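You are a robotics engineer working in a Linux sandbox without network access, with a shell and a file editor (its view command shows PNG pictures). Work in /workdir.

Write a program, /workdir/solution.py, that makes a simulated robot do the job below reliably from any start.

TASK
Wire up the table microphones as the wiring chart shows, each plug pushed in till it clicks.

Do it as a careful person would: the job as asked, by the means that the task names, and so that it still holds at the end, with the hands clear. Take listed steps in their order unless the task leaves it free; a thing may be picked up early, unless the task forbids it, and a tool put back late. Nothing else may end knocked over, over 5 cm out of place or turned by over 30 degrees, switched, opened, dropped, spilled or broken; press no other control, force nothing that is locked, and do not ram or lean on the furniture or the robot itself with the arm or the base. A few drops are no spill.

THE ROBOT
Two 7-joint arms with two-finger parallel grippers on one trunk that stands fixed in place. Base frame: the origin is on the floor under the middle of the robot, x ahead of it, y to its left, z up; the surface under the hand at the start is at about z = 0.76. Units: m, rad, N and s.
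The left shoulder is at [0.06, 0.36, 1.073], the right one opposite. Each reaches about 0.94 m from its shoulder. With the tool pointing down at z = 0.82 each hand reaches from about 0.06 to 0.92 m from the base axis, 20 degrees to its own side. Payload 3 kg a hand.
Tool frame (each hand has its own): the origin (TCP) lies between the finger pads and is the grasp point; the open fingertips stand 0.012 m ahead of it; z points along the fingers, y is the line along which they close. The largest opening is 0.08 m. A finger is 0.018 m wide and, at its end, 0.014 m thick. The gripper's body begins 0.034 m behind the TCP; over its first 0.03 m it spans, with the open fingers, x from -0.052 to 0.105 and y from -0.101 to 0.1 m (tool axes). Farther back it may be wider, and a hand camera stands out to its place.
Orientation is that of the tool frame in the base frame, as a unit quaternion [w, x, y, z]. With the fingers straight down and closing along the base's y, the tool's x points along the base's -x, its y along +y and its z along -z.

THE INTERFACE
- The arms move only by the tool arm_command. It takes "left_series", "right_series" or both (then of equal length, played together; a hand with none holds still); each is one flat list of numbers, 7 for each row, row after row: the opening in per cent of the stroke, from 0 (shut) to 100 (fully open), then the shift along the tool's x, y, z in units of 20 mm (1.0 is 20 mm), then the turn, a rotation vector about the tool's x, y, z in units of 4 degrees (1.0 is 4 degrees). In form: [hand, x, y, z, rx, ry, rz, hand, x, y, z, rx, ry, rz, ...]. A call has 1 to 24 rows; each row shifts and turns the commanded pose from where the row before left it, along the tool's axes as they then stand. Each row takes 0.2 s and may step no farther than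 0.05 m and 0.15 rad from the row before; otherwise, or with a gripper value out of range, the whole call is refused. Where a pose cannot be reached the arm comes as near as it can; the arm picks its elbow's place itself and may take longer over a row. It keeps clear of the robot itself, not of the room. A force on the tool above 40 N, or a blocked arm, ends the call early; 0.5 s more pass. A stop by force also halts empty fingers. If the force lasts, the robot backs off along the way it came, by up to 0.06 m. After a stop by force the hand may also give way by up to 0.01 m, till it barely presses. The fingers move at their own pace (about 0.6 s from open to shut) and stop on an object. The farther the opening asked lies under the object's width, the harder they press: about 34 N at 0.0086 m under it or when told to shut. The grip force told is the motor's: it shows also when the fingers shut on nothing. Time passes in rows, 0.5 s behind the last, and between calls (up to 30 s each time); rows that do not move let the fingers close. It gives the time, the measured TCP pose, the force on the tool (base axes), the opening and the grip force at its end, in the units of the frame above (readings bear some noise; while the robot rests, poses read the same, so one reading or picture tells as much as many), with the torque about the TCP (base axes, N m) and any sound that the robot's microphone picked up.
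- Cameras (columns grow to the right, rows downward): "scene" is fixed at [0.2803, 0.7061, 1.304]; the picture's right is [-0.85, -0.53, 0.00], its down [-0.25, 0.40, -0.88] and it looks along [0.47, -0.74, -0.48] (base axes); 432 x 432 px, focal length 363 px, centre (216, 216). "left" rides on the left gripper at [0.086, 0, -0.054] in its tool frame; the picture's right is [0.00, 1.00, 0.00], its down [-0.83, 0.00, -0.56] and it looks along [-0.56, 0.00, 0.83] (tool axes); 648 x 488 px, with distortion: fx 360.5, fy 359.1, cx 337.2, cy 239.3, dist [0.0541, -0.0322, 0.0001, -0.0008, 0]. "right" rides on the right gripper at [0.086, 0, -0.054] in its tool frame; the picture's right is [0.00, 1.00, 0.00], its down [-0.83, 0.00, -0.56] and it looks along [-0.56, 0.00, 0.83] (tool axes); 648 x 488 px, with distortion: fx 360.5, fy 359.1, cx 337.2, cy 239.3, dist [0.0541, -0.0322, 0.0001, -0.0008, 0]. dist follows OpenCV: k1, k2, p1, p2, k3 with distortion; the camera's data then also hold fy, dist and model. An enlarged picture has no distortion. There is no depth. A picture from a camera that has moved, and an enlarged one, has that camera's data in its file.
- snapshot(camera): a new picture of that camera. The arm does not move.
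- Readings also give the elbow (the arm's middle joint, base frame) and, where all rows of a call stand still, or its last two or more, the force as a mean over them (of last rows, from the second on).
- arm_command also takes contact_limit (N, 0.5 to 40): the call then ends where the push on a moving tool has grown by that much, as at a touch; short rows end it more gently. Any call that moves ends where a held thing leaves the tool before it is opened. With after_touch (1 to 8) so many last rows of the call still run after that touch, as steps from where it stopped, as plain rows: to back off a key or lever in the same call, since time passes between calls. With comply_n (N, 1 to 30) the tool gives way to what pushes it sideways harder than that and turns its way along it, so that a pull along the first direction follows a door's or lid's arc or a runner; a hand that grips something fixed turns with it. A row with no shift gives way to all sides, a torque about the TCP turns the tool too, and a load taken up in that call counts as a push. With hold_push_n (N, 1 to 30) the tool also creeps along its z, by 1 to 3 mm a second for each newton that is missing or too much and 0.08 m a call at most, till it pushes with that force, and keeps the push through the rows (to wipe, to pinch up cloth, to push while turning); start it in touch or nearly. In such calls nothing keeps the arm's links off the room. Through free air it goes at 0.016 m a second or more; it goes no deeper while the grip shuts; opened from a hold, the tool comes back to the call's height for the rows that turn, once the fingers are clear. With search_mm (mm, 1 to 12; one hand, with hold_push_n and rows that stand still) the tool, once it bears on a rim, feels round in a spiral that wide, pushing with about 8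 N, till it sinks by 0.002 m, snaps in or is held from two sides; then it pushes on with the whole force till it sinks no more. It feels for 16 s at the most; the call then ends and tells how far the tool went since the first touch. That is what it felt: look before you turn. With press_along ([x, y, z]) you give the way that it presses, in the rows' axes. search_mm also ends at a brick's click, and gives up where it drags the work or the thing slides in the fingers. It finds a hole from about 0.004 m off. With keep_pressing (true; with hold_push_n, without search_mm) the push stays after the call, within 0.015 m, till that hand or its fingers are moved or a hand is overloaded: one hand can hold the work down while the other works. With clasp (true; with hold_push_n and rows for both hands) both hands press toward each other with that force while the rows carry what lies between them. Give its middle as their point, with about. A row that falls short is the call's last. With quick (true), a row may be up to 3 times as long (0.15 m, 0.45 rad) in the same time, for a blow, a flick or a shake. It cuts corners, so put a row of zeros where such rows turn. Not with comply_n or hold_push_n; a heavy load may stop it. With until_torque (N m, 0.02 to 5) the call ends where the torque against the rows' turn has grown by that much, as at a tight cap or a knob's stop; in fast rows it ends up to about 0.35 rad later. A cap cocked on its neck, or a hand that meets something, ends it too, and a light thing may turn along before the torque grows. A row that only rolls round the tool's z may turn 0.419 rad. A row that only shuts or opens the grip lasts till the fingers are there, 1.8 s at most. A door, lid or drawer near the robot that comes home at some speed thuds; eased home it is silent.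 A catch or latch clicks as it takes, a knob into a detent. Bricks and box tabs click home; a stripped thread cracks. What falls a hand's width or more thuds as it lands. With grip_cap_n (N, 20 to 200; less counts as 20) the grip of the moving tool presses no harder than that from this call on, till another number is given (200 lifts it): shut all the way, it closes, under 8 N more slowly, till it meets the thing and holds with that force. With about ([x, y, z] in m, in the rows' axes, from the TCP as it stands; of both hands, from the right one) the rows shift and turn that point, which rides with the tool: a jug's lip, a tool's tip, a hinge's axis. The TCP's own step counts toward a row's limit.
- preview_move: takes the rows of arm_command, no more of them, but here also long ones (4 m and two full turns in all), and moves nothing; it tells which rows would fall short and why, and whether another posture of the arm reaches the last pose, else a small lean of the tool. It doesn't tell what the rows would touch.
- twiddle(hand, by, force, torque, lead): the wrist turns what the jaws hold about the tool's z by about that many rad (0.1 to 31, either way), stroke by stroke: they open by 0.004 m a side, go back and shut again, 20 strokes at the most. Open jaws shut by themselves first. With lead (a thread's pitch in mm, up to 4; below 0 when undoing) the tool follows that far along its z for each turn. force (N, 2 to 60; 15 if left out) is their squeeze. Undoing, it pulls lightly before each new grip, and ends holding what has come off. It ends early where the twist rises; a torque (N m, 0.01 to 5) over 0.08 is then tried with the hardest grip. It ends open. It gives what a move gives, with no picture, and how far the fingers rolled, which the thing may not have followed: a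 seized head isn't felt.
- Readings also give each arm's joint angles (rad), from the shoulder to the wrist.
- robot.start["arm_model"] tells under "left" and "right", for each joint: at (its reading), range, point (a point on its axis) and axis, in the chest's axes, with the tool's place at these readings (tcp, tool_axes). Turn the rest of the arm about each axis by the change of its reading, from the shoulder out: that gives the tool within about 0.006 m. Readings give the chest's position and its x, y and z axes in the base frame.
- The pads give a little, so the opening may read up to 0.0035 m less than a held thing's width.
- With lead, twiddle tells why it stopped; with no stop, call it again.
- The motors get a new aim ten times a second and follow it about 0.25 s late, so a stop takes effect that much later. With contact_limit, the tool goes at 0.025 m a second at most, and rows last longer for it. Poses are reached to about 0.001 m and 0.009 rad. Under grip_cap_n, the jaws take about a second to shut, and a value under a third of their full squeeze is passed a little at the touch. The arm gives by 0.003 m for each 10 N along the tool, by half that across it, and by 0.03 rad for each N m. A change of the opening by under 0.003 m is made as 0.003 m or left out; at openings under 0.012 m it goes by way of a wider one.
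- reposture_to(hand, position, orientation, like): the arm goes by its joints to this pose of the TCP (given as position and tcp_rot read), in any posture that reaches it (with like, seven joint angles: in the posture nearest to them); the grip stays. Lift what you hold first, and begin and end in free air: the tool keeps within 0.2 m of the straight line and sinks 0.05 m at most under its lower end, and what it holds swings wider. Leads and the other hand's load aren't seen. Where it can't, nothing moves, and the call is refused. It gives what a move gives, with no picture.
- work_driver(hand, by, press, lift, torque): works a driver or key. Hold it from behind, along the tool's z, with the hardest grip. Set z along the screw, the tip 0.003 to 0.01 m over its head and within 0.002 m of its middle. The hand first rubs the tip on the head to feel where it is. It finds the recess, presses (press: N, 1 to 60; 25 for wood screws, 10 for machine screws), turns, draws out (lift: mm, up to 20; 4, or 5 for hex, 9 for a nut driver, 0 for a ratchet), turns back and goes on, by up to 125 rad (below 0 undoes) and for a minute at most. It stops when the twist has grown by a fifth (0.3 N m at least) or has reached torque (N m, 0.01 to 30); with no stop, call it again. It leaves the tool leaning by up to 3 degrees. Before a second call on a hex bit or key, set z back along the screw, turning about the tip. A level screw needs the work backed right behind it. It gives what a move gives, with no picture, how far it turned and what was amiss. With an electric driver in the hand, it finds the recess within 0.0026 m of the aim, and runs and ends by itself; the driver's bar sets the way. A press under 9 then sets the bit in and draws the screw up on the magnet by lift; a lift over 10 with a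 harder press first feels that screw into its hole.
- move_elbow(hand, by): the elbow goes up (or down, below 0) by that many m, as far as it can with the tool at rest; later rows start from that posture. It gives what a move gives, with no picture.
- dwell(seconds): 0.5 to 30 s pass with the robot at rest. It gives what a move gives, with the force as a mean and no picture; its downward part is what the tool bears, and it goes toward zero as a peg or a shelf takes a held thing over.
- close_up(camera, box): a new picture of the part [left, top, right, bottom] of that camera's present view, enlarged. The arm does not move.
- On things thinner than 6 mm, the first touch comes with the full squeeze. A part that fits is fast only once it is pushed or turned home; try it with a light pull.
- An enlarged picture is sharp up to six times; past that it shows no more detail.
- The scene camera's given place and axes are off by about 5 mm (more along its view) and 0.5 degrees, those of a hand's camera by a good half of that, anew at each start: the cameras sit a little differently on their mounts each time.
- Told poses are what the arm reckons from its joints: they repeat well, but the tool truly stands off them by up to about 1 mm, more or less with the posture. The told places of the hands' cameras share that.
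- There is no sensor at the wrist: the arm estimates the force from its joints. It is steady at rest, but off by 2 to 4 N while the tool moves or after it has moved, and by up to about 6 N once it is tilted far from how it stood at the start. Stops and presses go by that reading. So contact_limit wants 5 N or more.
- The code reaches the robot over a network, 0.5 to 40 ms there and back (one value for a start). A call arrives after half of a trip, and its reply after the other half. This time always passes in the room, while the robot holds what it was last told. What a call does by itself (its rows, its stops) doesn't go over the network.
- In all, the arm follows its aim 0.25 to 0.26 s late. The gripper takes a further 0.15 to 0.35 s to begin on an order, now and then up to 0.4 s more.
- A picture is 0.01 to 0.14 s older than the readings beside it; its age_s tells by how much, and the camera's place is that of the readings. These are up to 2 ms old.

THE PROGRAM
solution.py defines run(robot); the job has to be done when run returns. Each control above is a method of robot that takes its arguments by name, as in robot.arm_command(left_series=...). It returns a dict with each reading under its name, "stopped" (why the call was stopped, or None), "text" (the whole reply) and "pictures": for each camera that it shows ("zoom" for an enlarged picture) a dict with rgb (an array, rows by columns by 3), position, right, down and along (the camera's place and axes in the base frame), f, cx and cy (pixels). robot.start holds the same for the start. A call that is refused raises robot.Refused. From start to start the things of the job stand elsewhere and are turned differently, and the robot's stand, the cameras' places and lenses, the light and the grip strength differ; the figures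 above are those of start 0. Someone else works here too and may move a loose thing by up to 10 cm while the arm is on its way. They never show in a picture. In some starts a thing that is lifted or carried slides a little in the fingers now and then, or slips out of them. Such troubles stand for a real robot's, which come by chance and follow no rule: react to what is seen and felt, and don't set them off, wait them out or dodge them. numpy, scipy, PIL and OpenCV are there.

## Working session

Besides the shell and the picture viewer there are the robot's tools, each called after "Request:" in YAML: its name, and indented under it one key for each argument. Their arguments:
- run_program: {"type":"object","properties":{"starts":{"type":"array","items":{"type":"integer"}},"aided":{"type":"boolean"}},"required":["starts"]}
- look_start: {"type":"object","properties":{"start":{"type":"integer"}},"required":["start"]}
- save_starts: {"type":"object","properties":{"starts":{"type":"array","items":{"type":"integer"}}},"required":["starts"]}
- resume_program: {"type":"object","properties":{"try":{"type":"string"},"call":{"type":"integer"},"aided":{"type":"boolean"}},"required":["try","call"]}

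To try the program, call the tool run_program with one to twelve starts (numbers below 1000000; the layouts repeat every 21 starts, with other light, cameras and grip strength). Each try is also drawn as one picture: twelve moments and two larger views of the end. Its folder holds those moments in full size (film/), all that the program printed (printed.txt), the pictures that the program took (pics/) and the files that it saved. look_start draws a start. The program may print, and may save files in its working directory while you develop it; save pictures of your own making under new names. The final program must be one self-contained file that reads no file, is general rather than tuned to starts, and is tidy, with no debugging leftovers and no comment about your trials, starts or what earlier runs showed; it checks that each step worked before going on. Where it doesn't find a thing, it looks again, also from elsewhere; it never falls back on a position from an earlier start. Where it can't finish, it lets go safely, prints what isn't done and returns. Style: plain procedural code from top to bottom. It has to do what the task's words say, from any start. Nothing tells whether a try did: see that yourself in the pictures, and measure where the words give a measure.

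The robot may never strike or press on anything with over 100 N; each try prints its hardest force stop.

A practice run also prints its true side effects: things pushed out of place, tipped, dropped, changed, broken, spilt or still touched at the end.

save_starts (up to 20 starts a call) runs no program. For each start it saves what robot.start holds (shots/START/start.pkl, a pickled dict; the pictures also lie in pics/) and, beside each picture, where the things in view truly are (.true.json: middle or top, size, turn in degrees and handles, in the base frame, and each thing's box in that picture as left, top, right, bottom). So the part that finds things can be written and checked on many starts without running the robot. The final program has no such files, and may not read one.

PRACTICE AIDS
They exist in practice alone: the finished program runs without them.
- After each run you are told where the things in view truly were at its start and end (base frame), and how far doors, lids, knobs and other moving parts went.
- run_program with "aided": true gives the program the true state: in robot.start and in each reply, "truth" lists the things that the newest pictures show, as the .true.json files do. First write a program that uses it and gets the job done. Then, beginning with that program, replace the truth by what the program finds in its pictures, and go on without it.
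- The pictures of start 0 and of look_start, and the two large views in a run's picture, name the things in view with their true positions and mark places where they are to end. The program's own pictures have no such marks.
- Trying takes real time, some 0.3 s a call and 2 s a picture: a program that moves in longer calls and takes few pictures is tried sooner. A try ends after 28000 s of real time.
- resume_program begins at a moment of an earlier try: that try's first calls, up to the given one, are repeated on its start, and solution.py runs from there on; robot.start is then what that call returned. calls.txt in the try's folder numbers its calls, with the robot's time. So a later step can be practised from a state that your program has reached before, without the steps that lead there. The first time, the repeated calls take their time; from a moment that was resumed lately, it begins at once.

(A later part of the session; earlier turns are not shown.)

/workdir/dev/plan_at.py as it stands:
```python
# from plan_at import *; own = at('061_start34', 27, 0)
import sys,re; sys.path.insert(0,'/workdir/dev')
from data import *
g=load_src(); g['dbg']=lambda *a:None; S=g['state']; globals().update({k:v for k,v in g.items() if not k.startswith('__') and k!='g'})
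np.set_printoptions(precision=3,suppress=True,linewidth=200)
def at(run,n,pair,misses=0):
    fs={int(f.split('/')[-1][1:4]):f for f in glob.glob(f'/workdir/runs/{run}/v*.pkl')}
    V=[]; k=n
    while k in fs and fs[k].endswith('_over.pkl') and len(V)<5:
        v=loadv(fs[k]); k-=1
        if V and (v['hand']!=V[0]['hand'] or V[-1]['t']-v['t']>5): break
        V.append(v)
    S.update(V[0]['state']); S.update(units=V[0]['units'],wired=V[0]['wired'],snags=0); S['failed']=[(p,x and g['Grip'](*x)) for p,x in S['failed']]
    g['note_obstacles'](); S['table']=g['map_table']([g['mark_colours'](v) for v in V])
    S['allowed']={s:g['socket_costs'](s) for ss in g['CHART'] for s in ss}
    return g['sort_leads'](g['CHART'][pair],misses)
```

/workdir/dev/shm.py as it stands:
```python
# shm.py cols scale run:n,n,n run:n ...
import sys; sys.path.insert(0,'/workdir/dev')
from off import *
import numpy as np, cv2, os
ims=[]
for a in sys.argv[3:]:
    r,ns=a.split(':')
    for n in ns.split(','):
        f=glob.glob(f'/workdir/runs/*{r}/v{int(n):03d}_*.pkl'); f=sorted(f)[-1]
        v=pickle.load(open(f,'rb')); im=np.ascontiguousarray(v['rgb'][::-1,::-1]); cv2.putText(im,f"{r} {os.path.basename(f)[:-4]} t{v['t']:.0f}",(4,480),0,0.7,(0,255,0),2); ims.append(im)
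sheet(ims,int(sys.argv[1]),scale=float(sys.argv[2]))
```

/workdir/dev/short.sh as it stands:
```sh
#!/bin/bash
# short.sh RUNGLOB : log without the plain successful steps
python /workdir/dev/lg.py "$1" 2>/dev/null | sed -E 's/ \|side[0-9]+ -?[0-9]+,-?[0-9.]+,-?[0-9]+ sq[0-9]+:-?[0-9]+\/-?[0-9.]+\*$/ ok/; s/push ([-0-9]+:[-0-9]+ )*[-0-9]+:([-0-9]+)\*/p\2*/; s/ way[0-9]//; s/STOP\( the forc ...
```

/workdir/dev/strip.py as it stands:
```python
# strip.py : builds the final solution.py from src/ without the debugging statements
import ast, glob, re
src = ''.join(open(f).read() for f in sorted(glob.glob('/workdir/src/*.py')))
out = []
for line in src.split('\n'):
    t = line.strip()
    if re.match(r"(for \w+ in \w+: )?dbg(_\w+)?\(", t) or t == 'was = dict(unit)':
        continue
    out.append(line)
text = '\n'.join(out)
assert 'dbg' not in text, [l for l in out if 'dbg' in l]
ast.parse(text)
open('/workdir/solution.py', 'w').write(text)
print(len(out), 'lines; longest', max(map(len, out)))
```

Request:
run_program:
  starts: [45,25,26,91,29,31,53,33]

```text
start 45: the program ran to its end; ended at 919 s after 620 calls; force stops 2, the hardest at 40 N; side effects: none; picture: runs/062_start45/film.png
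truly, at the start (base frame, m): red audio lead middle [0.662, 0.104, 0.763]; red audio plug middle [0.657, 0.269, 0.766], turned 2.0 degrees; red audio plug middle [0.666, -0.061, 0.766], turned -178.0 degrees; white usb lead middle [0.739, 0.126, 0.763]; white usb plug middle [0.75, 0.288, 0.766], turned -4.0 degrees; white usb plug middle [0.728, -0.036, 0.766], turned 176.0 degrees; blue network lead middle [0.686, 0.173, 0.763]; blue network plug middle [0.685, 0.337, 0.766], turned 0.0 degrees; blue network plug middle [0.686, 0.008, 0.766], turned -180.0 degrees; blue network lead middle [0.591, -0.42, 0.763]; blue network plug middle [0.591, -0.255, 0.766], turned 0.0 degrees; blue network plug middle [0.591, -0.584, 0.766], turned 180.0 degrees; blue network lead middle [0.636, -0.406, 0.763]; blue network plug middle [0.645, -0.242, 0.766], turned -3.0 degrees; blue network plug middle [0.626, -0.57, 0.766], turned 177.0 degrees; blue network lead middle [0.689, -0.344, 0.763]
truly, at the end (base frame, m): red audio lead middle [0.696, 0.186, 0.801]; red audio plug middle [0.784, 0.169, 0.84], turned -89.0 degrees; red audio plug middle [0.783, 0.221, 0.784], turned -88.0 degrees; white usb lead middle [0.697, 0.095, 0.803]; white usb plug middle [0.784, 0.081, 0.839], turned -90.0 degrees; white usb plug middle [0.783, 0.126, 0.784], turned -88.0 degrees; blue network lead middle [0.709, -0.02, 0.773]; blue network plug middle [0.789, -0.033, 0.784], turned -92.0 degrees; blue network plug middle [0.786, 0.041, 0.784], turned -88.0 degrees; blue network lead middle [0.697, -0.444, 0.772]; blue network plug middle [0.778, -0.507, 0.784], turned -94.0 degrees; blue network plug middle [0.789, -0.409, 0.784], turned -96.0 degrees; blue network lead middle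 [0.713, -0.286, 0.773]; blue network plug middle [0.807, -0.246, 0.784], turned -91.0 degrees; blue network plug middle [0.793, -0.346, 0.784], turned -91.0 degrees; blue network lead middle [0.709, -0.139, 0.773]
All leads are plugged in.

start 25: the program ran to its end; ended at 938 s after 642 calls; force stops 1, the hardest at 40 N; side effects: none; picture: runs/062_start25/film.png
truly, at the start (base frame, m): red audio lead middle [0.647, 0.127, 0.763]; red audio plug middle [0.669, 0.291, 0.766], turned -8.0 degrees; red audio plug middle [0.625, -0.036, 0.766], turned 172.0 degrees; white usb lead middle [0.727, 0.188, 0.763]; white usb plug middle [0.739, 0.35, 0.766], turned -4.0 degrees; white usb plug middle [0.698, 0.028, 0.766], turned 164.0 degrees; blue network lead middle [0.73, 0.116, 0.764]; blue network plug middle [0.721, 0.28, 0.767], turned 4.0 degrees; blue network plug middle [0.73, -0.048, 0.766], turned 177.0 degrees; blue network lead middle [0.618, -0.398, 0.763]; blue network plug middle [0.618, -0.233, 0.766], turned 0.0 degrees; blue network plug middle [0.618, -0.562, 0.766], turned -180.0 degrees; blue network lead middle [0.75, -0.319, 0.763]; blue network plug middle [0.744, -0.155, 0.766], turned 2.0 degrees; blue network plug middle [0.755, -0.483, 0.766], turned -178.0 degrees; blue network lead middle [0.666, -0.299, 0.763]
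truly, at the end (base frame, m): red audio lead middle [0.672, 0.226, 0.802]; red audio plug middle [0.763, 0.214, 0.84], turned -85.0 degrees; red audio plug middle [0.757, 0.265, 0.784], turned -84.0 degrees; white usb lead middle [0.681, 0.134, 0.803]; white usb plug middle [0.769, 0.125, 0.84], turned -85.0 degrees; white usb plug middle [0.764, 0.17, 0.783], turned -83.0 degrees; blue network lead middle [0.693, 0.04, 0.773]; blue network plug middle [0.774, 0.087, 0.784], turned -86.0 degrees; blue network plug middle [0.789, 0.016, 0.784], turned -87.0 degrees; blue network lead middle [0.73, -0.252, 0.773]; blue network plug middle [0.804, -0.208, 0.784], turned -94.0 degrees; blue network plug middle [0.832, -0.302, 0.784], turned -91.0 degrees; blue network lead middle [0.71, -0.093, 0.773]; blue network plug middle [0.79, -0.047, 0.784], turned -92.0 degrees; blue network plug middle [0.806, -0.146, 0.784], turned -90.0 degrees; blue network lead middle [0.748, -0.412, 0.773]
All leads are plugged in.

start 26: the program ran to its end; ended at 1123 s after 785 calls; force stops 10, the hardest at 146 N; side effects: none; picture: runs/062_start26/film.png
truly, at the start (base frame, m): red audio lead middle [0.628, 0.073, 0.763]; red audio plug middle [0.605, 0.237, 0.766], turned 8.0 degrees; red audio plug middle [0.65, -0.09, 0.766], turned -172.0 degrees; white usb lead middle [0.695, 0.196, 0.764]; white usb plug middle [0.665, 0.356, 0.766], turned 11.0 degrees; white usb plug middle [0.73, 0.038, 0.767], turned -167.0 degrees; blue network lead middle [0.703, 0.099, 0.763]; blue network plug middle [0.705, 0.263, 0.766], turned 1.0 degrees; blue network plug middle [0.701, -0.065, 0.766], turned 180.0 degrees; blue network lead middle [0.603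, -0.348, 0.763]; blue network plug middle [0.596, -0.183, 0.766], turned 2.0 degrees; blue network plug middle [0.609, -0.512, 0.766], turned -178.0 degrees; blue network lead middle [0.758, -0.365, 0.763]; blue network plug middle [0.768, -0.201, 0.766], turned -4.0 degrees; blue network plug middle [0.747, -0.529, 0.766], turned 176.0 degrees; blue network lead middle [0.707, -0.394, 0.763]
truly, at the end (base frame, m): red audio lead middle [0.7, 0.242, 0.802]; red audio plug middle [0.789, 0.228, 0.84], turned -86.0 degrees; red audio plug middle [0.787, 0.28, 0.784], turned -86.0 degrees; white usb lead middle [0.705, 0.151, 0.803]; white usb plug middle [0.792, 0.14, 0.84], turned -89.0 degrees; white usb plug middle [0.79, 0.184, 0.784], turned -84.0 degrees; blue network lead middle [0.689, 0.063, 0.773]; blue network plug middle [0.798, 0.101, 0.784], turned -88.0 degrees; blue network plug middle [0.754, 0.012, 0.784], turned -92.0 degrees; blue network lead middle [0.706, -0.252, 0.773]; blue network plug middle [0.786, -0.206, 0.784], turned -90.0 degrees; blue network plug middle [0.804, -0.3, 0.784], turned -88.0 degrees; blue network lead middle [0.724, -0.409, 0.773]; blue network plug middle [0.803, -0.362, 0.784], turned -93.0 degrees; blue network plug middle [0.82, -0.456, 0.785], turned -84.0 degrees; blue network lead middle [0.68, -0.098, 0.773]
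All leads are plugged in.

start 91: the program ran to its end; ended at 995 s after 666 calls; force stops 3, the hardest at 50 N; side effects: none; picture: runs/062_start91/film.png
truly, at the start (base frame, m): red audio lead middle [0.599, 0.042, 0.763]; red audio plug middle [0.589, 0.206, 0.766], turned 4.0 degrees; red audio plug middle [0.61, -0.123, 0.766], turned -176.0 degrees; white usb lead middle [0.656, 0.06, 0.763]; white usb plug middle [0.651, 0.222, 0.766], turned 2.0 degrees; white usb plug middle [0.66, -0.103, 0.766], turned -178.0 degrees; blue network lead middle [0.712, 0.039, 0.763]; blue network plug middle [0.69, 0.202, 0.766], turned 7.0 degrees; blue network plug middle [0.733, -0.124, 0.766], turned -173.0 degrees; blue network lead middle [0.591, -0.454, 0.763]; blue network plug middle [0.577, -0.29, 0.766], turned 5.0 degrees; blue network plug middle [0.605, -0.618, 0.766], turned -175.0 degrees; blue network lead middle [0.659, -0.47, 0.763]; blue network plug middle [0.657, -0.305, 0.766], turned 1.0 degrees; blue network plug middle [0.662, -0.634, 0.766], turned -179.0 degrees; blue network lead middle [0.691, -0.392, 0.763]
truly, at the end (base frame, m): red audio lead middle [0.687, 0.143, 0.802]; red audio plug middle [0.778, 0.139, 0.84], turned -80.0 degrees; red audio plug middle [0.769, 0.19, 0.784], turned -80.0 degrees; white usb lead middle [0.702, 0.054, 0.803]; white usb plug middle [0.79, 0.051, 0.84], turned -82.0 degrees; white usb plug middle [0.783, 0.096, 0.784], turned -80.0 degrees; blue network lead middle [0.709, -0.048, 0.773]; blue network plug middle [0.799, 0.012, 0.784], turned -81.0 degrees; blue network plug middle [0.795, -0.085, 0.784], turned -85.0 degrees; blue network lead middle [0.683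, -0.501, 0.773]; blue network plug middle [0.772, -0.462, 0.784], turned -96.0 degrees; blue network lead middle [0.678, -0.349, 0.773]; blue network plug middle [0.757, -0.303, 0.784], turned -91.0 degrees; blue network plug middle [0.775, -0.4, 0.784], turned -91.0 degrees; blue network lead middle [0.691, -0.18, 0.773]; blue network plug middle [0.797, -0.148, 0.785], turned -90.0 degrees
All leads are plugged in.

start 29: the program ran to its end; ended at 1115 s after 728 calls; force stops 4, the hardest at 40 N; side effects: none; picture: runs/062_start29/film.png
truly, at the start (base frame, m): red audio lead middle [0.607, -0.046, 0.763]; red audio plug middle [0.627, 0.117, 0.766], turned -7.0 degrees; red audio plug middle [0.587, -0.21, 0.766], turned 173.0 degrees; white usb lead middle [0.646, 0.093, 0.763]; white usb plug middle [0.636, 0.255, 0.766], turned 4.0 degrees; white usb plug middle [0.656, -0.069, 0.766], turned -176.0 degrees; blue network lead middle [0.71, 0.017, 0.763]; blue network plug middle [0.687, 0.18, 0.766], turned 8.0 degrees; blue network plug middle [0.732, -0.146, 0.766], turned -172.0 degrees; blue network lead middle [0.643, -0.366, 0.763]; blue network plug middle [0.687, -0.208, 0.766], turned -15.0 degrees; blue network plug middle [0.599, -0.525, 0.766], turned 164.0 degrees; blue network lead middle [0.709, -0.503, 0.765]; blue network plug middle [0.675, -0.343, 0.766], turned 11.0 degrees; blue network plug middle [0.758, -0.66, 0.766], turned -157.0 degrees; blue network lead middle [0.709, -0.488, 0.763]
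truly, at the end (base frame, m): red audio lead middle [0.654, 0.121, 0.801]; red audio plug middle [0.745, 0.132, 0.84], turned -70.0 degrees; red audio plug middle [0.726, 0.18, 0.784], turned -69.0 degrees; white usb lead middle [0.686, 0.037, 0.802]; white usb plug middle [0.775, 0.048, 0.84], turned -70.0 degrees; white usb plug middle [0.759, 0.091, 0.784], turned -68.0 degrees; blue network lead middle [0.689, -0.045, 0.772]; blue network plug middle [0.763, -0.082, 0.784], turned -90.0 degrees; blue network plug middle [0.79, 0.013, 0.784], turned -71.0 degrees; blue network lead middle [0.687, -0.195, 0.773]; blue network plug middle [0.76, -0.144, 0.784], turned -95.0 degrees; blue network plug middle [0.788, -0.243, 0.784], turned -83.0 degrees; blue network lead middle [0.695, -0.49, 0.773]; blue network plug middle [0.788, -0.459, 0.784], turned -89.0 degrees; blue network plug middle [0.781, -0.537, 0.784], turned -93.0 degrees; blue network lead middle [0.701, -0.348, 0.773]
All leads are plugged in.

start 31: the program ran to its end; ended at 986 s after 658 calls; force stops 0; side effects: none; picture: runs/062_start31/film.png
truly, at the start (base frame, m): red audio lead middle [0.703, 0.222, 0.763]; red audio plug middle [0.668, 0.383, 0.766], turned 12.0 degrees; red audio plug middle [0.737, 0.06, 0.766], turned -168.0 degrees; white usb lead middle [0.63, 0.2, 0.763]; white usb plug middle [0.631, 0.363, 0.766], turned -1.0 degrees; white usb plug middle [0.628, 0.038, 0.766], turned 179.0 degrees; blue network lead middle [0.729, 0.028, 0.763]; blue network plug middle [0.694, 0.189, 0.766], turned 12.0 degrees; blue network plug middle [0.764, -0.133, 0.766], turned -168.0 degrees; blue network lead middle [0.651, -0.243, 0.763];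 blue network plug middle [0.681, -0.082, 0.766], turned -11.0 degrees; blue network plug middle [0.621, -0.405, 0.766], turned 169.0 degrees; blue network lead middle [0.692, -0.246, 0.763]; blue network plug middle [0.722, -0.084, 0.766], turned -11.0 degrees; blue network plug middle [0.662, -0.407, 0.766], turned 169.0 degrees; blue network lead middle [0.728, -0.378, 0.763]
truly, at the end (base frame, m): red audio lead middle [0.677, 0.253, 0.802]; red audio plug middle [0.765, 0.236, 0.84], turned -88.0 degrees; red audio plug middle [0.764, 0.287, 0.784], turned -88.0 degrees; white usb lead middle [0.679, 0.158, 0.801]; white usb plug middle [0.765, 0.193, 0.784], turned -89.0 degrees; white usb plug middle [0.767, 0.146, 0.84], turned -87.0 degrees; blue network lead middle [0.692, 0.05, 0.773]; blue network plug middle [0.77, 0.108, 0.784], turned -89.0 degrees; blue network plug middle [0.79, 0.016, 0.784], turned -87.0 degrees; blue network lead middle [0.703, -0.398, 0.773]; blue network plug middle [0.774, -0.356, 0.784], turned -98.0 degrees; blue network plug middle [0.805, -0.454, 0.784], turned -97.0 degrees; blue network lead middle [0.714, -0.097, 0.773]; blue network plug middle [0.79, -0.047, 0.784], turned -92.0 degrees; blue network plug middle [0.814, -0.145, 0.784], turned -85.0 degrees; blue network lead middle [0.712, -0.235, 0.773]
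All leads are plugged in.

start 53: the program ran to its end; ended at 1004 s after 707 calls; force stops 2, the hardest at 66 N; side effects: none; picture: runs/062_start53/film.png
truly, at the start (base frame, m): red audio lead middle [0.593, 0.236, 0.763]; red audio plug middle [0.59, 0.401, 0.766], turned 1.0 degrees; red audio plug middle [0.596, 0.071, 0.766], turned -179.0 degrees; white usb lead middle [0.639, 0.237, 0.763]; white usb plug middle [0.638, 0.399, 0.766], turned 0.0 degrees; white usb plug middle [0.64, 0.074, 0.766], turned -180.0 degrees; blue network lead middle [0.696, 0.143, 0.763]; blue network plug middle [0.687, 0.307, 0.766], turned 3.0 degrees; blue network plug middle [0.704, -0.021, 0.766], turned -177.0 degrees; blue network lead middle [0.603, -0.208, 0.763]; blue network plug middle [0.608, -0.043, 0.766], turned -1.0 degrees; blue network plug middle [0.599, -0.372, 0.766], turned 179.0 degrees; blue network lead middle [0.65, -0.177, 0.763]; blue network plug middle [0.659, -0.012, 0.766], turned -3.0 degrees; blue network plug middle [0.64, -0.341, 0.766], turned 177.0 degrees; blue network lead middle [0.725, -0.303, 0.763]
truly, at the end (base frame, m): red audio lead middle [0.662, 0.324, 0.801]; white usb lead middle [0.689, 0.238, 0.804]; white usb plug middle [0.777, 0.246, 0.84], turned -76.0 degrees; white usb plug middle [0.764, 0.289, 0.784], turned -71.0 degrees; blue network lead middle [0.703, 0.146, 0.773]; blue network plug middle [0.79, 0.209, 0.784], turned -75.0 degrees; blue network plug middle [0.79, 0.115, 0.784], turned -87.0 degrees; blue network lead middle [0.713, -0.289, 0.774]; blue network plug middle [0.783, -0.254, 0.784], turned -91.0 degrees; blue network plug middle [0.818, -0.341, 0.784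], turned -111.0 degrees; blue network lead middle [0.723, 0.045, 0.774]; blue network plug middle [0.796, -0.025, 0.784], turned -97.0 degrees; blue network plug middle [0.791, 0.051, 0.785], turned -87.0 degrees; blue network lead middle [0.699, -0.131, 0.773]; blue network plug middle [0.789, -0.088, 0.784], turned -98.0 degrees; blue network plug middle [0.782, -0.191, 0.784], turned -86.0 degrees
All leads are plugged in.

start 33: the program ran to its end; ended at 1084 s after 710 calls; force stops 3, the hardest at 40 N; side effects: none; picture: runs/062_start33/film.png
truly, at the start (base frame, m): red audio lead middle [0.622, 0.242, 0.763]; red audio plug middle [0.649, 0.404, 0.766], turned -21.0 degrees; red audio plug middle [0.621, 0.078, 0.766], turned 177.0 degrees; white usb lead middle [0.656, 0.179, 0.763]; white usb plug middle [0.665, 0.342, 0.766], turned -5.0 degrees; white usb plug middle [0.655, 0.016, 0.766], turned -180.0 degrees; blue network lead middle [0.726, 0.277, 0.763]; blue network plug middle [0.698, 0.439, 0.766], turned 10.0 degrees; blue network plug middle [0.754, 0.115, 0.766], turned -170.0 degrees; blue network lead middle [0.599, -0.274, 0.763]; blue network plug middle [0.613, -0.111, 0.766], turned -5.0 degrees; blue network plug middle [0.584, -0.438, 0.766], turned 175.0 degrees; blue network lead middle [0.724, -0.146, 0.763]; blue network plug middle [0.698, 0.015, 0.766], turned 4.0 degrees; blue network plug middle [0.757, -0.306, 0.766], turned -170.0 degrees; blue network lead middle [0.72, -0.22, 0.764]
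truly, at the end (base frame, m): red audio lead middle [0.678, 0.342, 0.802]; red audio plug middle [0.769, 0.338, 0.84], turned -80.0 degrees; red audio plug middle [0.76, 0.39, 0.784], turned -80.0 degrees; white usb lead middle [0.694, 0.251, 0.804]; white usb plug middle [0.782, 0.251, 0.84], turned -81.0 degrees; white usb plug middle [0.774, 0.295, 0.784], turned -79.0 degrees; blue network lead middle [0.704, 0.152, 0.773]; blue network plug middle [0.791, 0.213, 0.784], turned -81.0 degrees; blue network plug middle [0.792, 0.116, 0.784], turned -88.0 degrees; blue network lead middle [0.725, -0.151, 0.773]; blue network plug middle [0.794, -0.099, 0.784], turned -91.0 degrees; blue network plug middle [0.831, -0.198, 0.784], turned -90.0 degrees; blue network lead middle [0.704, 0.014, 0.773]; blue network plug middle [0.793, 0.053, 0.784], turned -92.0 degrees; blue network plug middle [0.792, -0.036, 0.784], turned -88.0 degrees; blue network lead middle [0.732, -0.297, 0.773]
All leads are plugged in.
```

```bash
cd /workdir; grep -E "passed its limit" runs/062_*/log.txt | sed -E 's/stopped in row [0-9]+ \((left|right) hand\): the force on the tool passed its limit//; s/\(the readings.*\[\[/[[/' | cut -c9-150; dev/short.sh '062_start26' 260
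```

```text
_start25/log.txt:[497|56|c301]    stopped right  at 40 N [[0.808, -0.158, 0.81], 87.6, -0.0011, -31.8]
_start26/log.txt:[764|92|c476]    stopped right  at 40 N [[0.799, -0.346, 0.81], 86.2, -0.112, -31.0]
_start26/log.txt:[783|93|c494]    stopped right  at 40 N [[0.805, -0.347, 0.808], 86.0, -0.354, -32.2]
_start26/log.txt:[859|103|c554]    stopped right  at 40 N [[0.827, -0.471, 0.81], 93.8, -0.08, -29.6]
_start26/log.txt:[929|110|c622]    stopped left  at 117 N [[0.741, 0.187, 0.792], 0.923, 20.3, -0.049]
_start26/log.txt:[933|110|c627]    stopped left  at 143 N [[0.745, 0.185, 0.792], 0.923, 20.3, -0.049]
_start26/log.txt:[939|110|c633]    stopped left  at 128 N [[0.752, 0.184, 0.792], 1.2, 20.7, 0.0192]
_start26/log.txt:[944|110|c639]    stopped left  at 129 N [[0.754, 0.181, 0.792], 1.0, 20.2, -0.068]
_start26/log.txt:[949|110|c645]    stopped left  at 146 N [[0.762, 0.18, 0.792], 1.4, 20.9, -0.136]
_start26/log.txt:[954|110|c650]    stopped left  at 134 N [[0.763, 0.176, 0.793], 0.923, 20.2, -0.048]
_start26/log.txt:[959|110|c656]    stopped left  at 129 N [[0.77, 0.174, 0.795], 1.0, 20.3, -0.069]
_start29/log.txt:[434|44|c231]    stopped right  at 40 N [[0.763, -0.129, 0.811], 86.9, -0.0162, -32.6]
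_start29/log.txt:[656|69|c375]    stopped right  at 40 N [[0.8, -0.29, 0.811], 89.9, -0.067, -28.9]
_start29/log.txt:[801|88|c492]    stopped right  at 40 N [[0.783, -0.442, 0.808], 87.6, 0.0104, -39.7]
_start29/log.txt:[878|98|c552]    stopped right  at 40 N [[0.779, -0.552, 0.81], 85.4, -0.124, -33.7]
_start33/log.txt:[309|39|c174]    stopped left  at 40 N [[0.794, 0.102, 0.805], 89.3, 0.387, -34.0]
_start33/log.txt:[800|94|c470]    stopped right  at 40 N [[0.828, -0.245, 0.81], 85.7, 0.0287, -31.4]
_start33/log.txt:[816|95|c486]    stopped right  at 40 N [[0.835, -0.245, 0.81], 85.6, 0.0152, -28.4]
_start45/log.txt:[374|43|c220]    stopped right  at 40 N [[0.805, -0.198, 0.809], 93.3, -0.0203, -32.1]
_start45/log.txt:[587|68|c362]    stopped right  at 40 N [[0.793, -0.359, 0.809], 85.7, -0.101, -30.5]
_start53/log.txt:[361|47|c234]    stopped right  at 66 N [[0.802, -0.041, 0.809], 87.8, 0.16, -29.2]
_start53/log.txt:[737|92|c487]    stopped right  at 40 N [[0.813, -0.355, 0.809], 67.8, 0.0053, -30.8]
_start91/log.txt:[473|55|c270]    stopped right  at 40 N [[0.793, -0.132, 0.809], 89.3, 0.051, -35.2]
_start91/log.txt:[490|56|c287]    stopped right  at 40 N [[0.805, -0.133, 0.809], 89.1, -0.0179, -28.6]
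_start91/log.txt:[658|80|c406]    stopped right  at 50 N [[0.778, -0.413, 0.81], 85.7, -0.084, -30.3]
== 062_start26
[21|7|c16] CLEAR hoist white c9 .67,.36,98 L10t > .65,.50,90 w15.4 |laid [0.4, -0.941, -0.708] swing 66.2
[87|11|c41] CLEAR hoist red c9 .60,.24,97 L10t > .60,.57,90 |laid [1.6, -0.238, 0.355] swing 88.0
[155|15|c65] rake c17 L .71,.12 > .61,.15
[178|18|c75] S1 IN L20 c4 @.67,-.01,-57 w15.4 t7.9 ok
[246|25|c121] LINE L30 c1 @.68,.27,67 w15.4 t9.9 p15*
[298|33|c159] hoist blue c9 .75,-.53,-90 R10r > .65,-.58,-90 w15.7 STOP( the held thing left the tool; the commanded )
[324|39|c177] hoist blue c14 .75,-.53,-90 R10rt > .65,-.74,-90 w15.4 |laid [0.7, 0.977, 0.176] swing 92.0
[396|45|c206] S1 OUT R20 c6 @.70,-.23,92 w15.4 t5.7 ok
[459|54|c254] S2 IN R20 c0 @.64,-.29,-72 w15.4 t7.5 ok
[522|63|c301] hoist blue c6 .61,-.51,-86 R20 > .71,-.78,-90 w15.4 |laid [-1.7, -2.0, 1.2] swing 10.0
[571|69|c330] S2 OUT R20 c2 @.71,-.45,86 w15.4 t5.2>6.1 ok
[632|78|c376] S3 IN R20 c2 @.66,-.46,-84 w15.4 t7.5 |side82 -0,-0.1,-1 ok
[716|88|c441] S3 OUT R20 c2 @.65,-.41,94 |sock 7,3,-3 w15.4 t7.1 |side92 -0,-0.0,2 STOP40 |side93 6,-0.3,-3 STOP40 ok
[813|99|c522] S4 IN R20 c1 @.64,-.59,-92 w15.4 t7.5 |side103 -0,-0.4,-1 STOP40*
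[870|106|c563] USB L30 c4 @.60,.18,-122 w15.4 t0.7 push 0:11 0:18 0:24 |SHOULDERS push 1:20 1:19 2:18 STOP11 |TAP 8.6 25.0 False push 2:1 2:10 STOP14 |TAP 11.1 21.0 False push 1:-1 2:5 3:12 STOP12 |TAP 15.9 21.0 False push 0:2 1:7 1:11 STOP12 |TAP 21.0 21.0 Fa
[969|114|c666] USB L30 c6 @.75,.17,-28 w15.4 t5.7 p12*
[1004|120|c693] call box USB L20 c1 @.64,.42,88 w15.4 t4.9 p9*
[1080|132|c750] recorder IN L20 c0 @.61,.50,90 t5.1 p13* |END []
```

```bash
cd /workdir && awk -F'[][|]' '$2>=868 && $2<=1003' runs/062_start26/log.txt | sed -E 's/stopped in row [0-9]+ \((left|right) hand\): the force on the tool//; s/\(the readings.*\[\[/[[/' | cut -c1-140 | awk 'NR<42 || NR>62'; python3 dev/shm.py 3 0.8 062_start26:107,108,109,110,111,115
```

```text
[870|106|c563] SCAN ['control USB', 'call box USB'] [] 1 1 [[3, 33, 0], [2, 34, 0]]
[870|106|c563]  STEP USB L30 c4 @0.60,0.18,-122 of [[4.0, 'g_up'], [23.7, 'g_up']]
[874|107|c565]   socket control USB left moved [2.1, 0.043] turned 0.0
[881|108|c568]   hover left white fit 0.498 [0.911, 1.1] 3.4
[886|108|c574]   gripped 0.0154 [-3.5, -0.0, 15.7] [[0.601, 0.192, 0.778], -118.2, 29.9, -0.199] [-0.8, -0.8, -0.1]
[888|108|c575]   carry way 0 0.0201
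[897|109|c581]    stopped left  changed by as much as was asked; the commanded pose now lies on the row's line, as far along as th [[0.738, 
[897|109|c581]    touch 0.746 0 0 [-0.3, -2.2, -1.8] False
[897|109|c582]      push 0.1 6.3 False
[898|109|c583]      push 0.298 11.0 False
[899|109|c584]      push 0.294 18.3 False
[900|109|c585]      push 0.498 23.5 False
[907|109|c592]   SHOULDERS
[908|110|c594]      push 2.3 -1.0 False
[908|110|c595]      push 4.0 -0.823 False
[909|110|c596]      push 6.5 -2.6 False
[910|110|c597]      push 8.1 -1.4 False
[910|110|c598]      push 10.8 -0.71 False
[911|110|c599]      push 12.1 -1.1 False
[912|110|c600]      push 14.8 -1.6 False
[913|110|c601]      push 16.6 -0.802 False
[913|110|c602]      push 18.2 -0.696 False
[914|110|c603]      push 20.6 -0.99 False
[915|110|c604]      push 21.3 2.9 False
[916|110|c605]      push 21.8 7.7 False
[916|110|c606]      push 22.4 12.6 False
[917|110|c607]      push -0.1 14.0 False
[918|110|c608]      push 0.0 14.1 False
[919|110|c609]      push 0.5 16.5 False
[919|110|c610]      push 0.684 15.9 False
[920|110|c611]      push 0.384 15.8 False
[921|110|c612]      push 0.49 17.6 False
[922|110|c613]      push 0.89 18.6 False
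[922|110|c614]      push 0.586 17.7 False
[923|110|c615]      push 0.284 17.6 False
[924|110|c616]      push 0.786 20.1 False
[924|110|c617]      push 1.1 19.1 False
[925|110|c618]      push 2.0 17.9 False
[929|110|c622]    stopped left  passed its limit at 117 N [[0.741, 0.187, 0.792], 0.923, 20.3, -0.049]
[929|110|c622]   TAP 8.6 25.0 False
[930|110|c623]      push 1.6 0.773 False
[954|110|c650]   TAP 30.1 21.0 False
[954|110|c651]      push 2.2 -0.333 False
[955|110|c652]      push 3.1 5.1 False
[956|110|c653]      push 3.6 8.9 False
[959|110|c656]    stopped left  passed its limit at 129 N [[0.77, 0.174, 0.795], 1.0, 20.3, -0.069]
[959|110|c656]   TAP 34.8 21.0 False
[963|111|c660]   socket control USB left moved [31.8, -4.4] turned 2.8
[969|114|c666] SCAN ['control USB', 'call box USB'] [] 1 1 [[3, 33, 0], [3, 33, 0]]
[969|114|c666]  STEP USB L30 c6 @0.75,0.17,-28 of [[6.4, 'g_up'], [10.1, 'lead'], [13.4, 'rake'], [23.0, 'g_up'], [30.2, 'rake']]
[976|115|c668]   socket control USB left moved [0.051, 0.256] turned 0.0
[979|116|c670]   hover left white fit 0.503 [-1.1, 0.0245] -0.131
[982|116|c673]   gripped 0.0154 [-3.4, -0.0, 16.2] [[0.738, 0.174, 0.779], -28.6, 29.8, -0.188] [0.6, -2.6, -0.8]
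[984|116|c674]   carry way 0 0.0125
[991|117|c680]    stopped left  changed by as much as was asked; the commanded pose now lies on the row's line, as far along as t [[0.775, 0
[991|117|c680]    touch 5.7 0 0 [0.4, -3.7, -0.9] False
[992|117|c681]      push 0.299 6.7 False
[993|117|c682]      push 0.805 10.4 False
[994|117|c683]      push 2.0 12.9 False
[994|117|c684]      push 4.6 11.7 True
```

View /workdir/v/a.png

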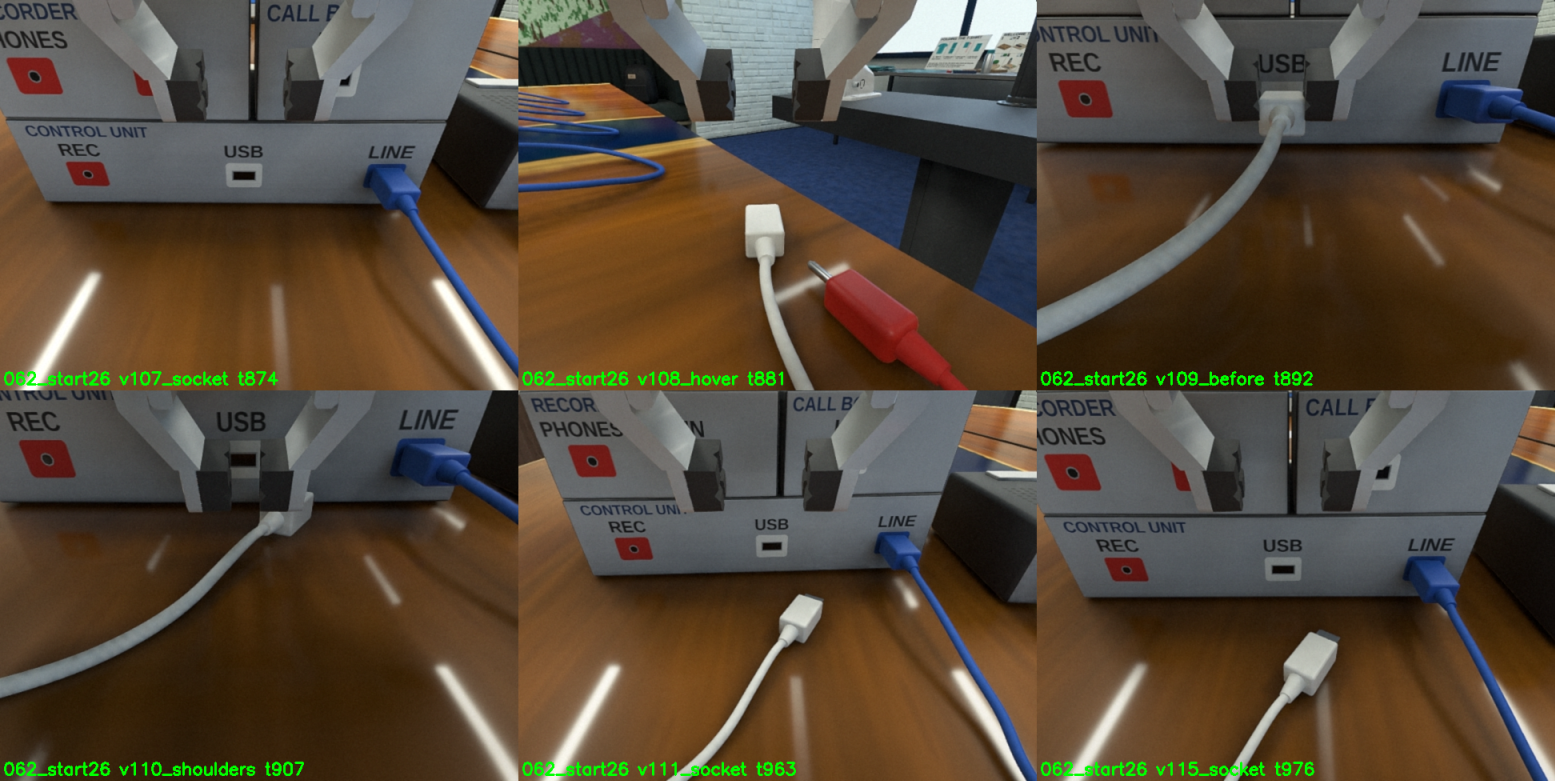

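```bash
cd /workdir && python3 - <<'EOF'
import glob,re
rows=[]; sh=[]
for f in sorted(glob.glob('runs/0[3-6]*/log.txt')):
    if int(f[5:8])<34: continue
    L=open(f).read().split('\n'); sock=None
    for i,l in enumerate(L):
        m=re.search(r'socket (.*) (left|right) moved',l)
        if m: sock=m[1]
        m=re.search(r'touch (\S+) (\S+) (\S+) (\[.*\]) (\w+)',l)
        if m and sock and not sock.startswith('seat'):
            j=i+1; P=[]
            while 'push' in L[j]:
                a=L[j].split(); P.append('%.1f:%.0f%s'%(float(a[2]),float(a[3]),'*' if a[4]=='True' else '')); j+=1
            nxt='SH' if any('SHOULDERS' in x for x in L[j:j+2]) else ''
            rows.append((float(m[1]),f[5:-8],sock,m[2],m[3],' '.join(P),nxt))
        if 'SHOULDERS' in l:
            j=i+1; first=None
            while 'push' in L[j]:
                a=L[j].split()
                if float(a[3])>5 or a[4]=='True': first=float(a[2]); break
                j+=1
            sh.append(first)
print(len(rows))
for r in sorted(rows):
    if r[0]<2.8 or r[-1]: print(*r)
print(sorted(x for x in sh if x), sh.count(None))
EOF
```

```text
333
-3.2 050_start92 call box USB 0 2.3  
-3.1 050_start136 control REC 0 0  
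-2.8 050_start92 call box USB -1.0 0  
-2.0 046_start87 control LINE 0 1.0  
-1.9 046_start87 control LINE 1.0 0  
-1.8 046_start87 control LINE -1.0 0  
-1.8 046_start87 control LINE 0 0  
-1.7 050_start92 call box USB 0 -2.3  
-1.6 046_start87 control LINE 0 -1.0  
-1.6 046_start87 control LINE 0 2.3  
-1.3 047_start74 call box USB 0 -2.3  
-1.3 061_start22 control REC 0 -1.0  
-1.2 061_start22 control REC 0 0  
-0.985 046_start87 control LINE -1.0 0  
-0.979 046_start90 call box USB -1.0 0  
-0.886 047_start74 call box USB 0 -1.0  
-0.878 050_start92 call box USB 0 0  
-0.871 062_start25 control REC 0 -1.0  
-0.845 046_start87 control LINE 0 0  
-0.843 038_start60 recorder IN 0 0  
-0.803 046_start87 control LINE 0 1.0  
-0.798 045_start66 control LINE 0 0  
-0.761 057_start106 call box USB 0 0  
-0.735 046_start90 call box USB 0 2.3  
-0.724 062_start25 control REC 0 0  
-0.717 046_start87 control LINE 1.0 0  
-0.664 046_start90 call box USB 0 -2.3  
-0.651 034_start51 call box USB -1.0 0  
-0.597 047_start74 call box USB 0 0  
-0.587 047_start74 call box USB -1.0 0  
-0.566 034_start51 call box USB 0 0  
-0.545 057_start153 control USB 0 0  
-0.524 034_start51 call box USB 0 1.0  
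-0.479 046_start87 control LINE 0 -1.0  
-0.448 034_start51 call box USB 1.0 0  
-0.413 046_start90 call box USB 0 0  
-0.409 034_start51 call box USB 0 -1.0  
-0.403 050_start92 call box USB 1.0 0  
-0.313 050_start92 call box USB 0 -1.0  
-0.245 046_start90 call box USB 0 -1.0  
-0.165 045_start66 call box USB 0 0 0.8:2 2.4:4 3.1:9 4.5:10 4.6:17 6.4:16 8.9:16* 
-0.16 057_start106 call box USB 0 -1.0  
-0.123 057_start109 control REC 0 0 2.1:2 3.3:5 5.7:5 6.7:6 7.3:8 8.4:12 10.2:12 12.3:12* 
-0.081 046_start87 control LINE 0 -2.3  
-0.031 047_start74 call box USB 0 2.3  
-0.0288 050_start92 call box USB 0 1.0  
0.254 046_start90 call box USB 0 1.0  
0.264 046_start70 recorder IN 0 0 0.5:2 2.5:3 4.0:5 4.7:10 5.7:13 8.4:12 9.3:12* 
0.541 045_start73 control USB 0 0 0.0:4 1.2:10 2.3:12 4.2:13 5.9:13* 
0.618 038_start59 control REC 0 0 0.3:6 2.1:5 3.5:8 4.3:11 5.0:16 5.5:18 8.6:15* 
0.65 050_start96 call box USB 0 0 -0.0:6 0.1:14 0.1:19 1.9:18 3.5:20 8.5:12 SH
0.652 047_start75 control REC 0 0 0.9:1 2.5:4 4.7:4 6.5:7 7.3:11 8.0:14 10.2:14 12.2:13* 
0.694 050_start95 recorder IN 0 0 1.6:0 3.1:3 5.5:3 6.0:7 6.9:10 8.0:15 11.0:13 12.6:13* 
0.741 050_start96 control USB 0 0 0.8:6 1.9:9 2.1:12 3.2:15 5.0:16 6.7:15 7.0:21* 
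0.746 062_start26 control USB 0 0 0.1:6 0.3:11 0.3:18 0.5:24 SH
0.951 050_start95 call box USB 0 0 0.1:4 1.8:9 2.4:12 5.1:10* 
1.0 034_start48 control REC 0 0 0.0:5 2.8:6 3.3:8 4.0:12 4.7:15 6.2:15 8.9:15* 
1.1 034_start50 control USB 0 0 0.1:3 0.5:9 1.5:12 3.1:13 3.1:18 5.7:16* 
1.1 057_start123 control REC 0 0 0.3:5 2.5:5 3.2:9 3.5:13 4.0:18 4.4:22 SH
1.3 038_start65 recorder IN 0 0 0.0:5 1.5:7 2.4:10 3.0:15 3.8:18 6.4:17 8.2:17* 
1.4 038_start59 control USB 0 0 0.1:4 1.1:8 1.9:12 3.3:13 5.3:12 7.1:15* 
1.4 047_start74 control USB 0 0 0.0:6 0.1:10 1.6:14 3.4:16 5.8:13* 
1.4 057_start114 call box USB 0 0 0.3:7 1.3:10 2.7:12 3.7:15 6.5:13* 
1.4 057_start123 call box USB 0 0 0.1:7 0.8:10 2.0:13 2.1:17 4.7:14 6.5:18* 
1.4 057_start153 control USB 0 -1.0 0.0:4 0.5:10 2.3:12 3.7:13 6.1:12* 
1.5 034_start48 control USB 0 0 0.0:5 0.9:11 1.9:13 3.0:15 5.9:12* 
1.5 047_start115 control USB 0 0 0.1:6 0.9:10 2.5:10 2.7:16 5.2:14* 
1.5 047_start74 call box USB 0 1.0  
1.5 050_start136 call box USB 0 0 0.2:6 1.2:7 2.2:10 4.6:9 6.4:9* 
1.5 057_start118 control USB 0 0 0.0:5 0.8:9 1.9:14 4.2:13 6.3:11* 
1.5 061_start30 control REC 0 0 0.0:5 1.5:5 2.8:8 3.7:12 4.4:15 7.4:14* 
1.5 062_start53 control USB 0 0 0.0:4 1.5:8 2.2:12 5.0:10 6.5:11* 
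1.6 038_start65 control USB 0 0 0.0:7 0.7:8 1.9:11 3.2:11 5.3:12* 
1.6 045_start73 call box USB 0 0 0.7:4 2.5:6 4.2:8 4.9:11 7.3:10 8.6:9* 
1.6 047_start74 call box USB 1.0 0  
1.7 046_start90 call box USB 1.0 0  
1.7 047_start74 call box USB 0 0 -0.0:7 1.1:10 1.6:13 4.3:12 6.3:12* 
1.8 038_start61 recorder IN 0 0 0.4:7 2.0:6 3.4:11 4.3:14 5.0:18 6.6:18 8.4:17* 
1.8 045_start64 control REC 0 0 0.0:5 2.0:5 3.2:7 3.9:12 4.7:15 5.6:18 8.4:15* 
1.8 047_start115 call box USB 0 0 0.0:5 1.3:9 2.6:11 3.8:12 6.0:11 7.3:15* 
1.8 057_start143 control USB 0 0 0.0:4 0.2:10 1.9:12 3.1:15 5.3:12* 
1.9 046_start70 control USB 0 0 0.9:4 1.9:8 3.2:10 3.7:13 5.4:16 7.6:13* 
1.9 047_start79 call box USB 0 0 0.0:5 0.8:12 2.0:14 3.4:16 5.6:15 7.1:18* 
1.9 057_start106 call box USB 0 1.0 0.0:3 0.5:7 1.3:10 2.8:11 4.8:12 6.7:13* 
1.9 061_start22 control USB 0 0 0.2:5 0.7:9 2.0:11 3.0:14 4.8:14 7.3:13* 
2.0 046_start87 control LINE 0 -2.3 0.6:4 1.2:8 2.8:10 3.7:13 3.8:20 SH
2.0 047_start77 control USB 0 0 0.2:7 1.2:10 2.4:14 4.3:13 6.3:12* 
2.0 062_start53 recorder IN 0 0 0.3:5 2.3:4 3.6:6 4.8:10 5.3:16 6.0:19 8.9:14* 
2.1 034_start51 call box USB 0 -2.3 0.5:4 1.2:6 2.4:10 4.2:12 6.4:11* 
2.1 046_start99 control LINE 0 0 -0.0:3 -0.0:10 -0.0:18 1.6:20 SH
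2.1 046_start99 recorder IN 0 0 0.0:5 2.2:4 3.3:7 3.9:12 4.8:14 8.1:10* 
2.1 047_start79 control USB 0 0 0.5:6 1.1:8 2.7:10 4.8:12 6.5:13* 
2.1 050_start132 control USB 0 0 0.3:5 0.9:9 2.1:12 3.4:14 5.8:13 7.7:15* 
2.2 034_start51 control USB 0 0 0.2:7 1.1:10 2.0:16 2.3:20 2.5:24 4.9:23 7.6:24 SH
2.2 050_start100 call box USB 0 0 0.2:6 1.1:9 2.2:12 3.5:14 6.1:12* 
2.2 057_start106 control LINE 0 0 0.4:2 1.8:4 4.1:1 4.8:6 5.7:10 6.8:12 9.1:10 10.8:11* 
2.3 038_start61 control REC 0 0 0.2:6 2.2:6 3.1:10 3.8:14 5.3:14 7.9:14* 
2.3 046_start87 call box USB 0 0 0.1:6 0.1:13 1.5:12 2.2:16 4.6:15 6.3:18* 
2.3 047_start108 control REC 0 0 -0.0:4 0.8:7 3.0:6 3.3:13 4.2:17 6.6:16 9.0:16 10.3:16 SH
2.3 057_start123 control USB 0 0 -0.0:4 0.4:10 1.6:13 3.1:14 5.5:12* 
2.4 047_start108 recorder IN 0 0 0.3:7 2.7:6 3.7:10 4.5:14 5.0:17 7.7:15 9.7:17* 
2.4 050_start136 control USB 0 0 0.2:7 1.3:9 2.6:11 2.7:19 4.9:17 7.1:18* 
2.4 050_start96 control REC 0 0 0.1:4 2.3:4 3.5:7 4.1:11 4.8:16 6.0:19 9.3:16* 
2.4 062_start45 call box USB 0 0 0.4:6 1.4:8 3.0:11 3.0:16 4.7:17 6.8:16* 
2.5 061_start22 call box USB 0 0 0.0:4 0.1:10 1.8:12 2.0:16 4.6:16 7.0:14* 
2.5 062_start29 control REC 0 0 0.3:5 2.7:5 3.3:8 4.2:11 5.2:15 6.5:15 8.2:15* 
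2.6 034_start47 recorder IN 0 0 0.8:5 2.2:5 3.4:10 3.9:12 4.8:16 5.8:20 6.5:25 9.5:19 11.4:21 SH
2.6 038_start65 call box USB 0 0 0.3:6 0.9:10 2.7:12 4.5:12 6.5:15* 
2.6 045_start73 recorder IN 0 0 0.1:8 2.3:6 3.4:10 3.9:13 5.0:18 5.6:22 SH
2.6 057_start118 call box USB 0 0 0.1:5 0.7:10 1.9:13 4.3:12 6.1:13* 
2.6 061_start30 control USB 0 0 0.3:6 0.9:9 2.0:12 4.3:10 6.3:15* 
2.7 034_start48 call box USB 0 0 0.1:4 1.0:7 2.4:10 3.7:12 6.2:11* 
2.7 038_start59 call box USB 0 0 0.0:7 0.7:11 3.0:11 4.9:12* 
2.7 046_start70 call box USB 0 0 0.0:2 0.5:7 2.3:12 3.3:15 5.9:11* 
2.7 050_start100 control REC 0 0 0.3:6 1.6:6 3.2:7 4.3:12 4.9:17 5.8:21 SH
2.7 061_start38 recorder IN 0 0 -0.1:6 1.5:7 3.0:9 3.8:13 4.3:15 5.6:17 8.4:18* 
2.8 050_start86 call box USB 0 0 0.1:4 0.7:10 1.9:13 2.9:15 3.2:21 SH
3.3 061_start126 control USB 0 0 -0.0:4 0.4:11 1.7:16 2.9:15 3.1:21 SH
3.5 061_start34 recorder IN 0 0 0.1:5 1.4:7 2.9:9 3.5:12 4.4:17 4.7:20 SH
3.6 062_start33 call box USB 0 0 0.1:7 0.1:12 2.5:13 2.9:20 SH
3.7 038_start65 control LINE 0 0 0.2:5 0.2:11 0.2:14 1.2:19 6.8:11 SH
3.8 038_start60 control LINE 0 0 0.1:5 0.1:12 4.4:5 5.1:8 6.2:12 7.9:8 SH
3.8 062_start53 control REC 0 0 0.0:5 2.1:9 2.8:13 3.3:17 4.1:20 4.5:24 SH
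4.0 050_start132 control REC 0 0 0.0:6 1.8:8 2.3:11 2.9:15 3.9:18 4.1:22 SH
4.4 050_start132 call box USB 0 0 0.0:4 0.3:10 0.9:15 1.9:20 3.2:18 7.3:16 SH
5.3 047_start79 control LINE 0 0 0.2:5 1.3:8 2.7:8 3.2:14 3.2:20 3.2:24 SH
5.5 038_start69 control LINE 0 0 0.1:6 0.2:10 1.2:14 2.1:19 3.2:21 SH
6.1 045_start73 recorder IN 0 0 1.8:3 2.9:4 3.8:5 5.4:8 5.5:12 5.6:20 8.4:20 8.5:24 SH
6.7 062_start25 control LINE 0 0 -0.0:6 1.6:8 2.3:12 3.3:13 3.4:21 SH
8.2 047_start111 control REC 0 0 0.0:4 0.5:9 1.2:13 2.3:18 5.1:18 6.4:18 8.5:18 SH
[2.5, 3.1, 4.5, 4.7, 4.9, 5.3, 5.6, 5.7, 5.8, 6.0, 6.3, 6.3, 7.3, 7.7, 8.1, 8.1, 8.3, 8.6, 8.8, 8.8, 8.8, 9.1, 21.8] 2
```

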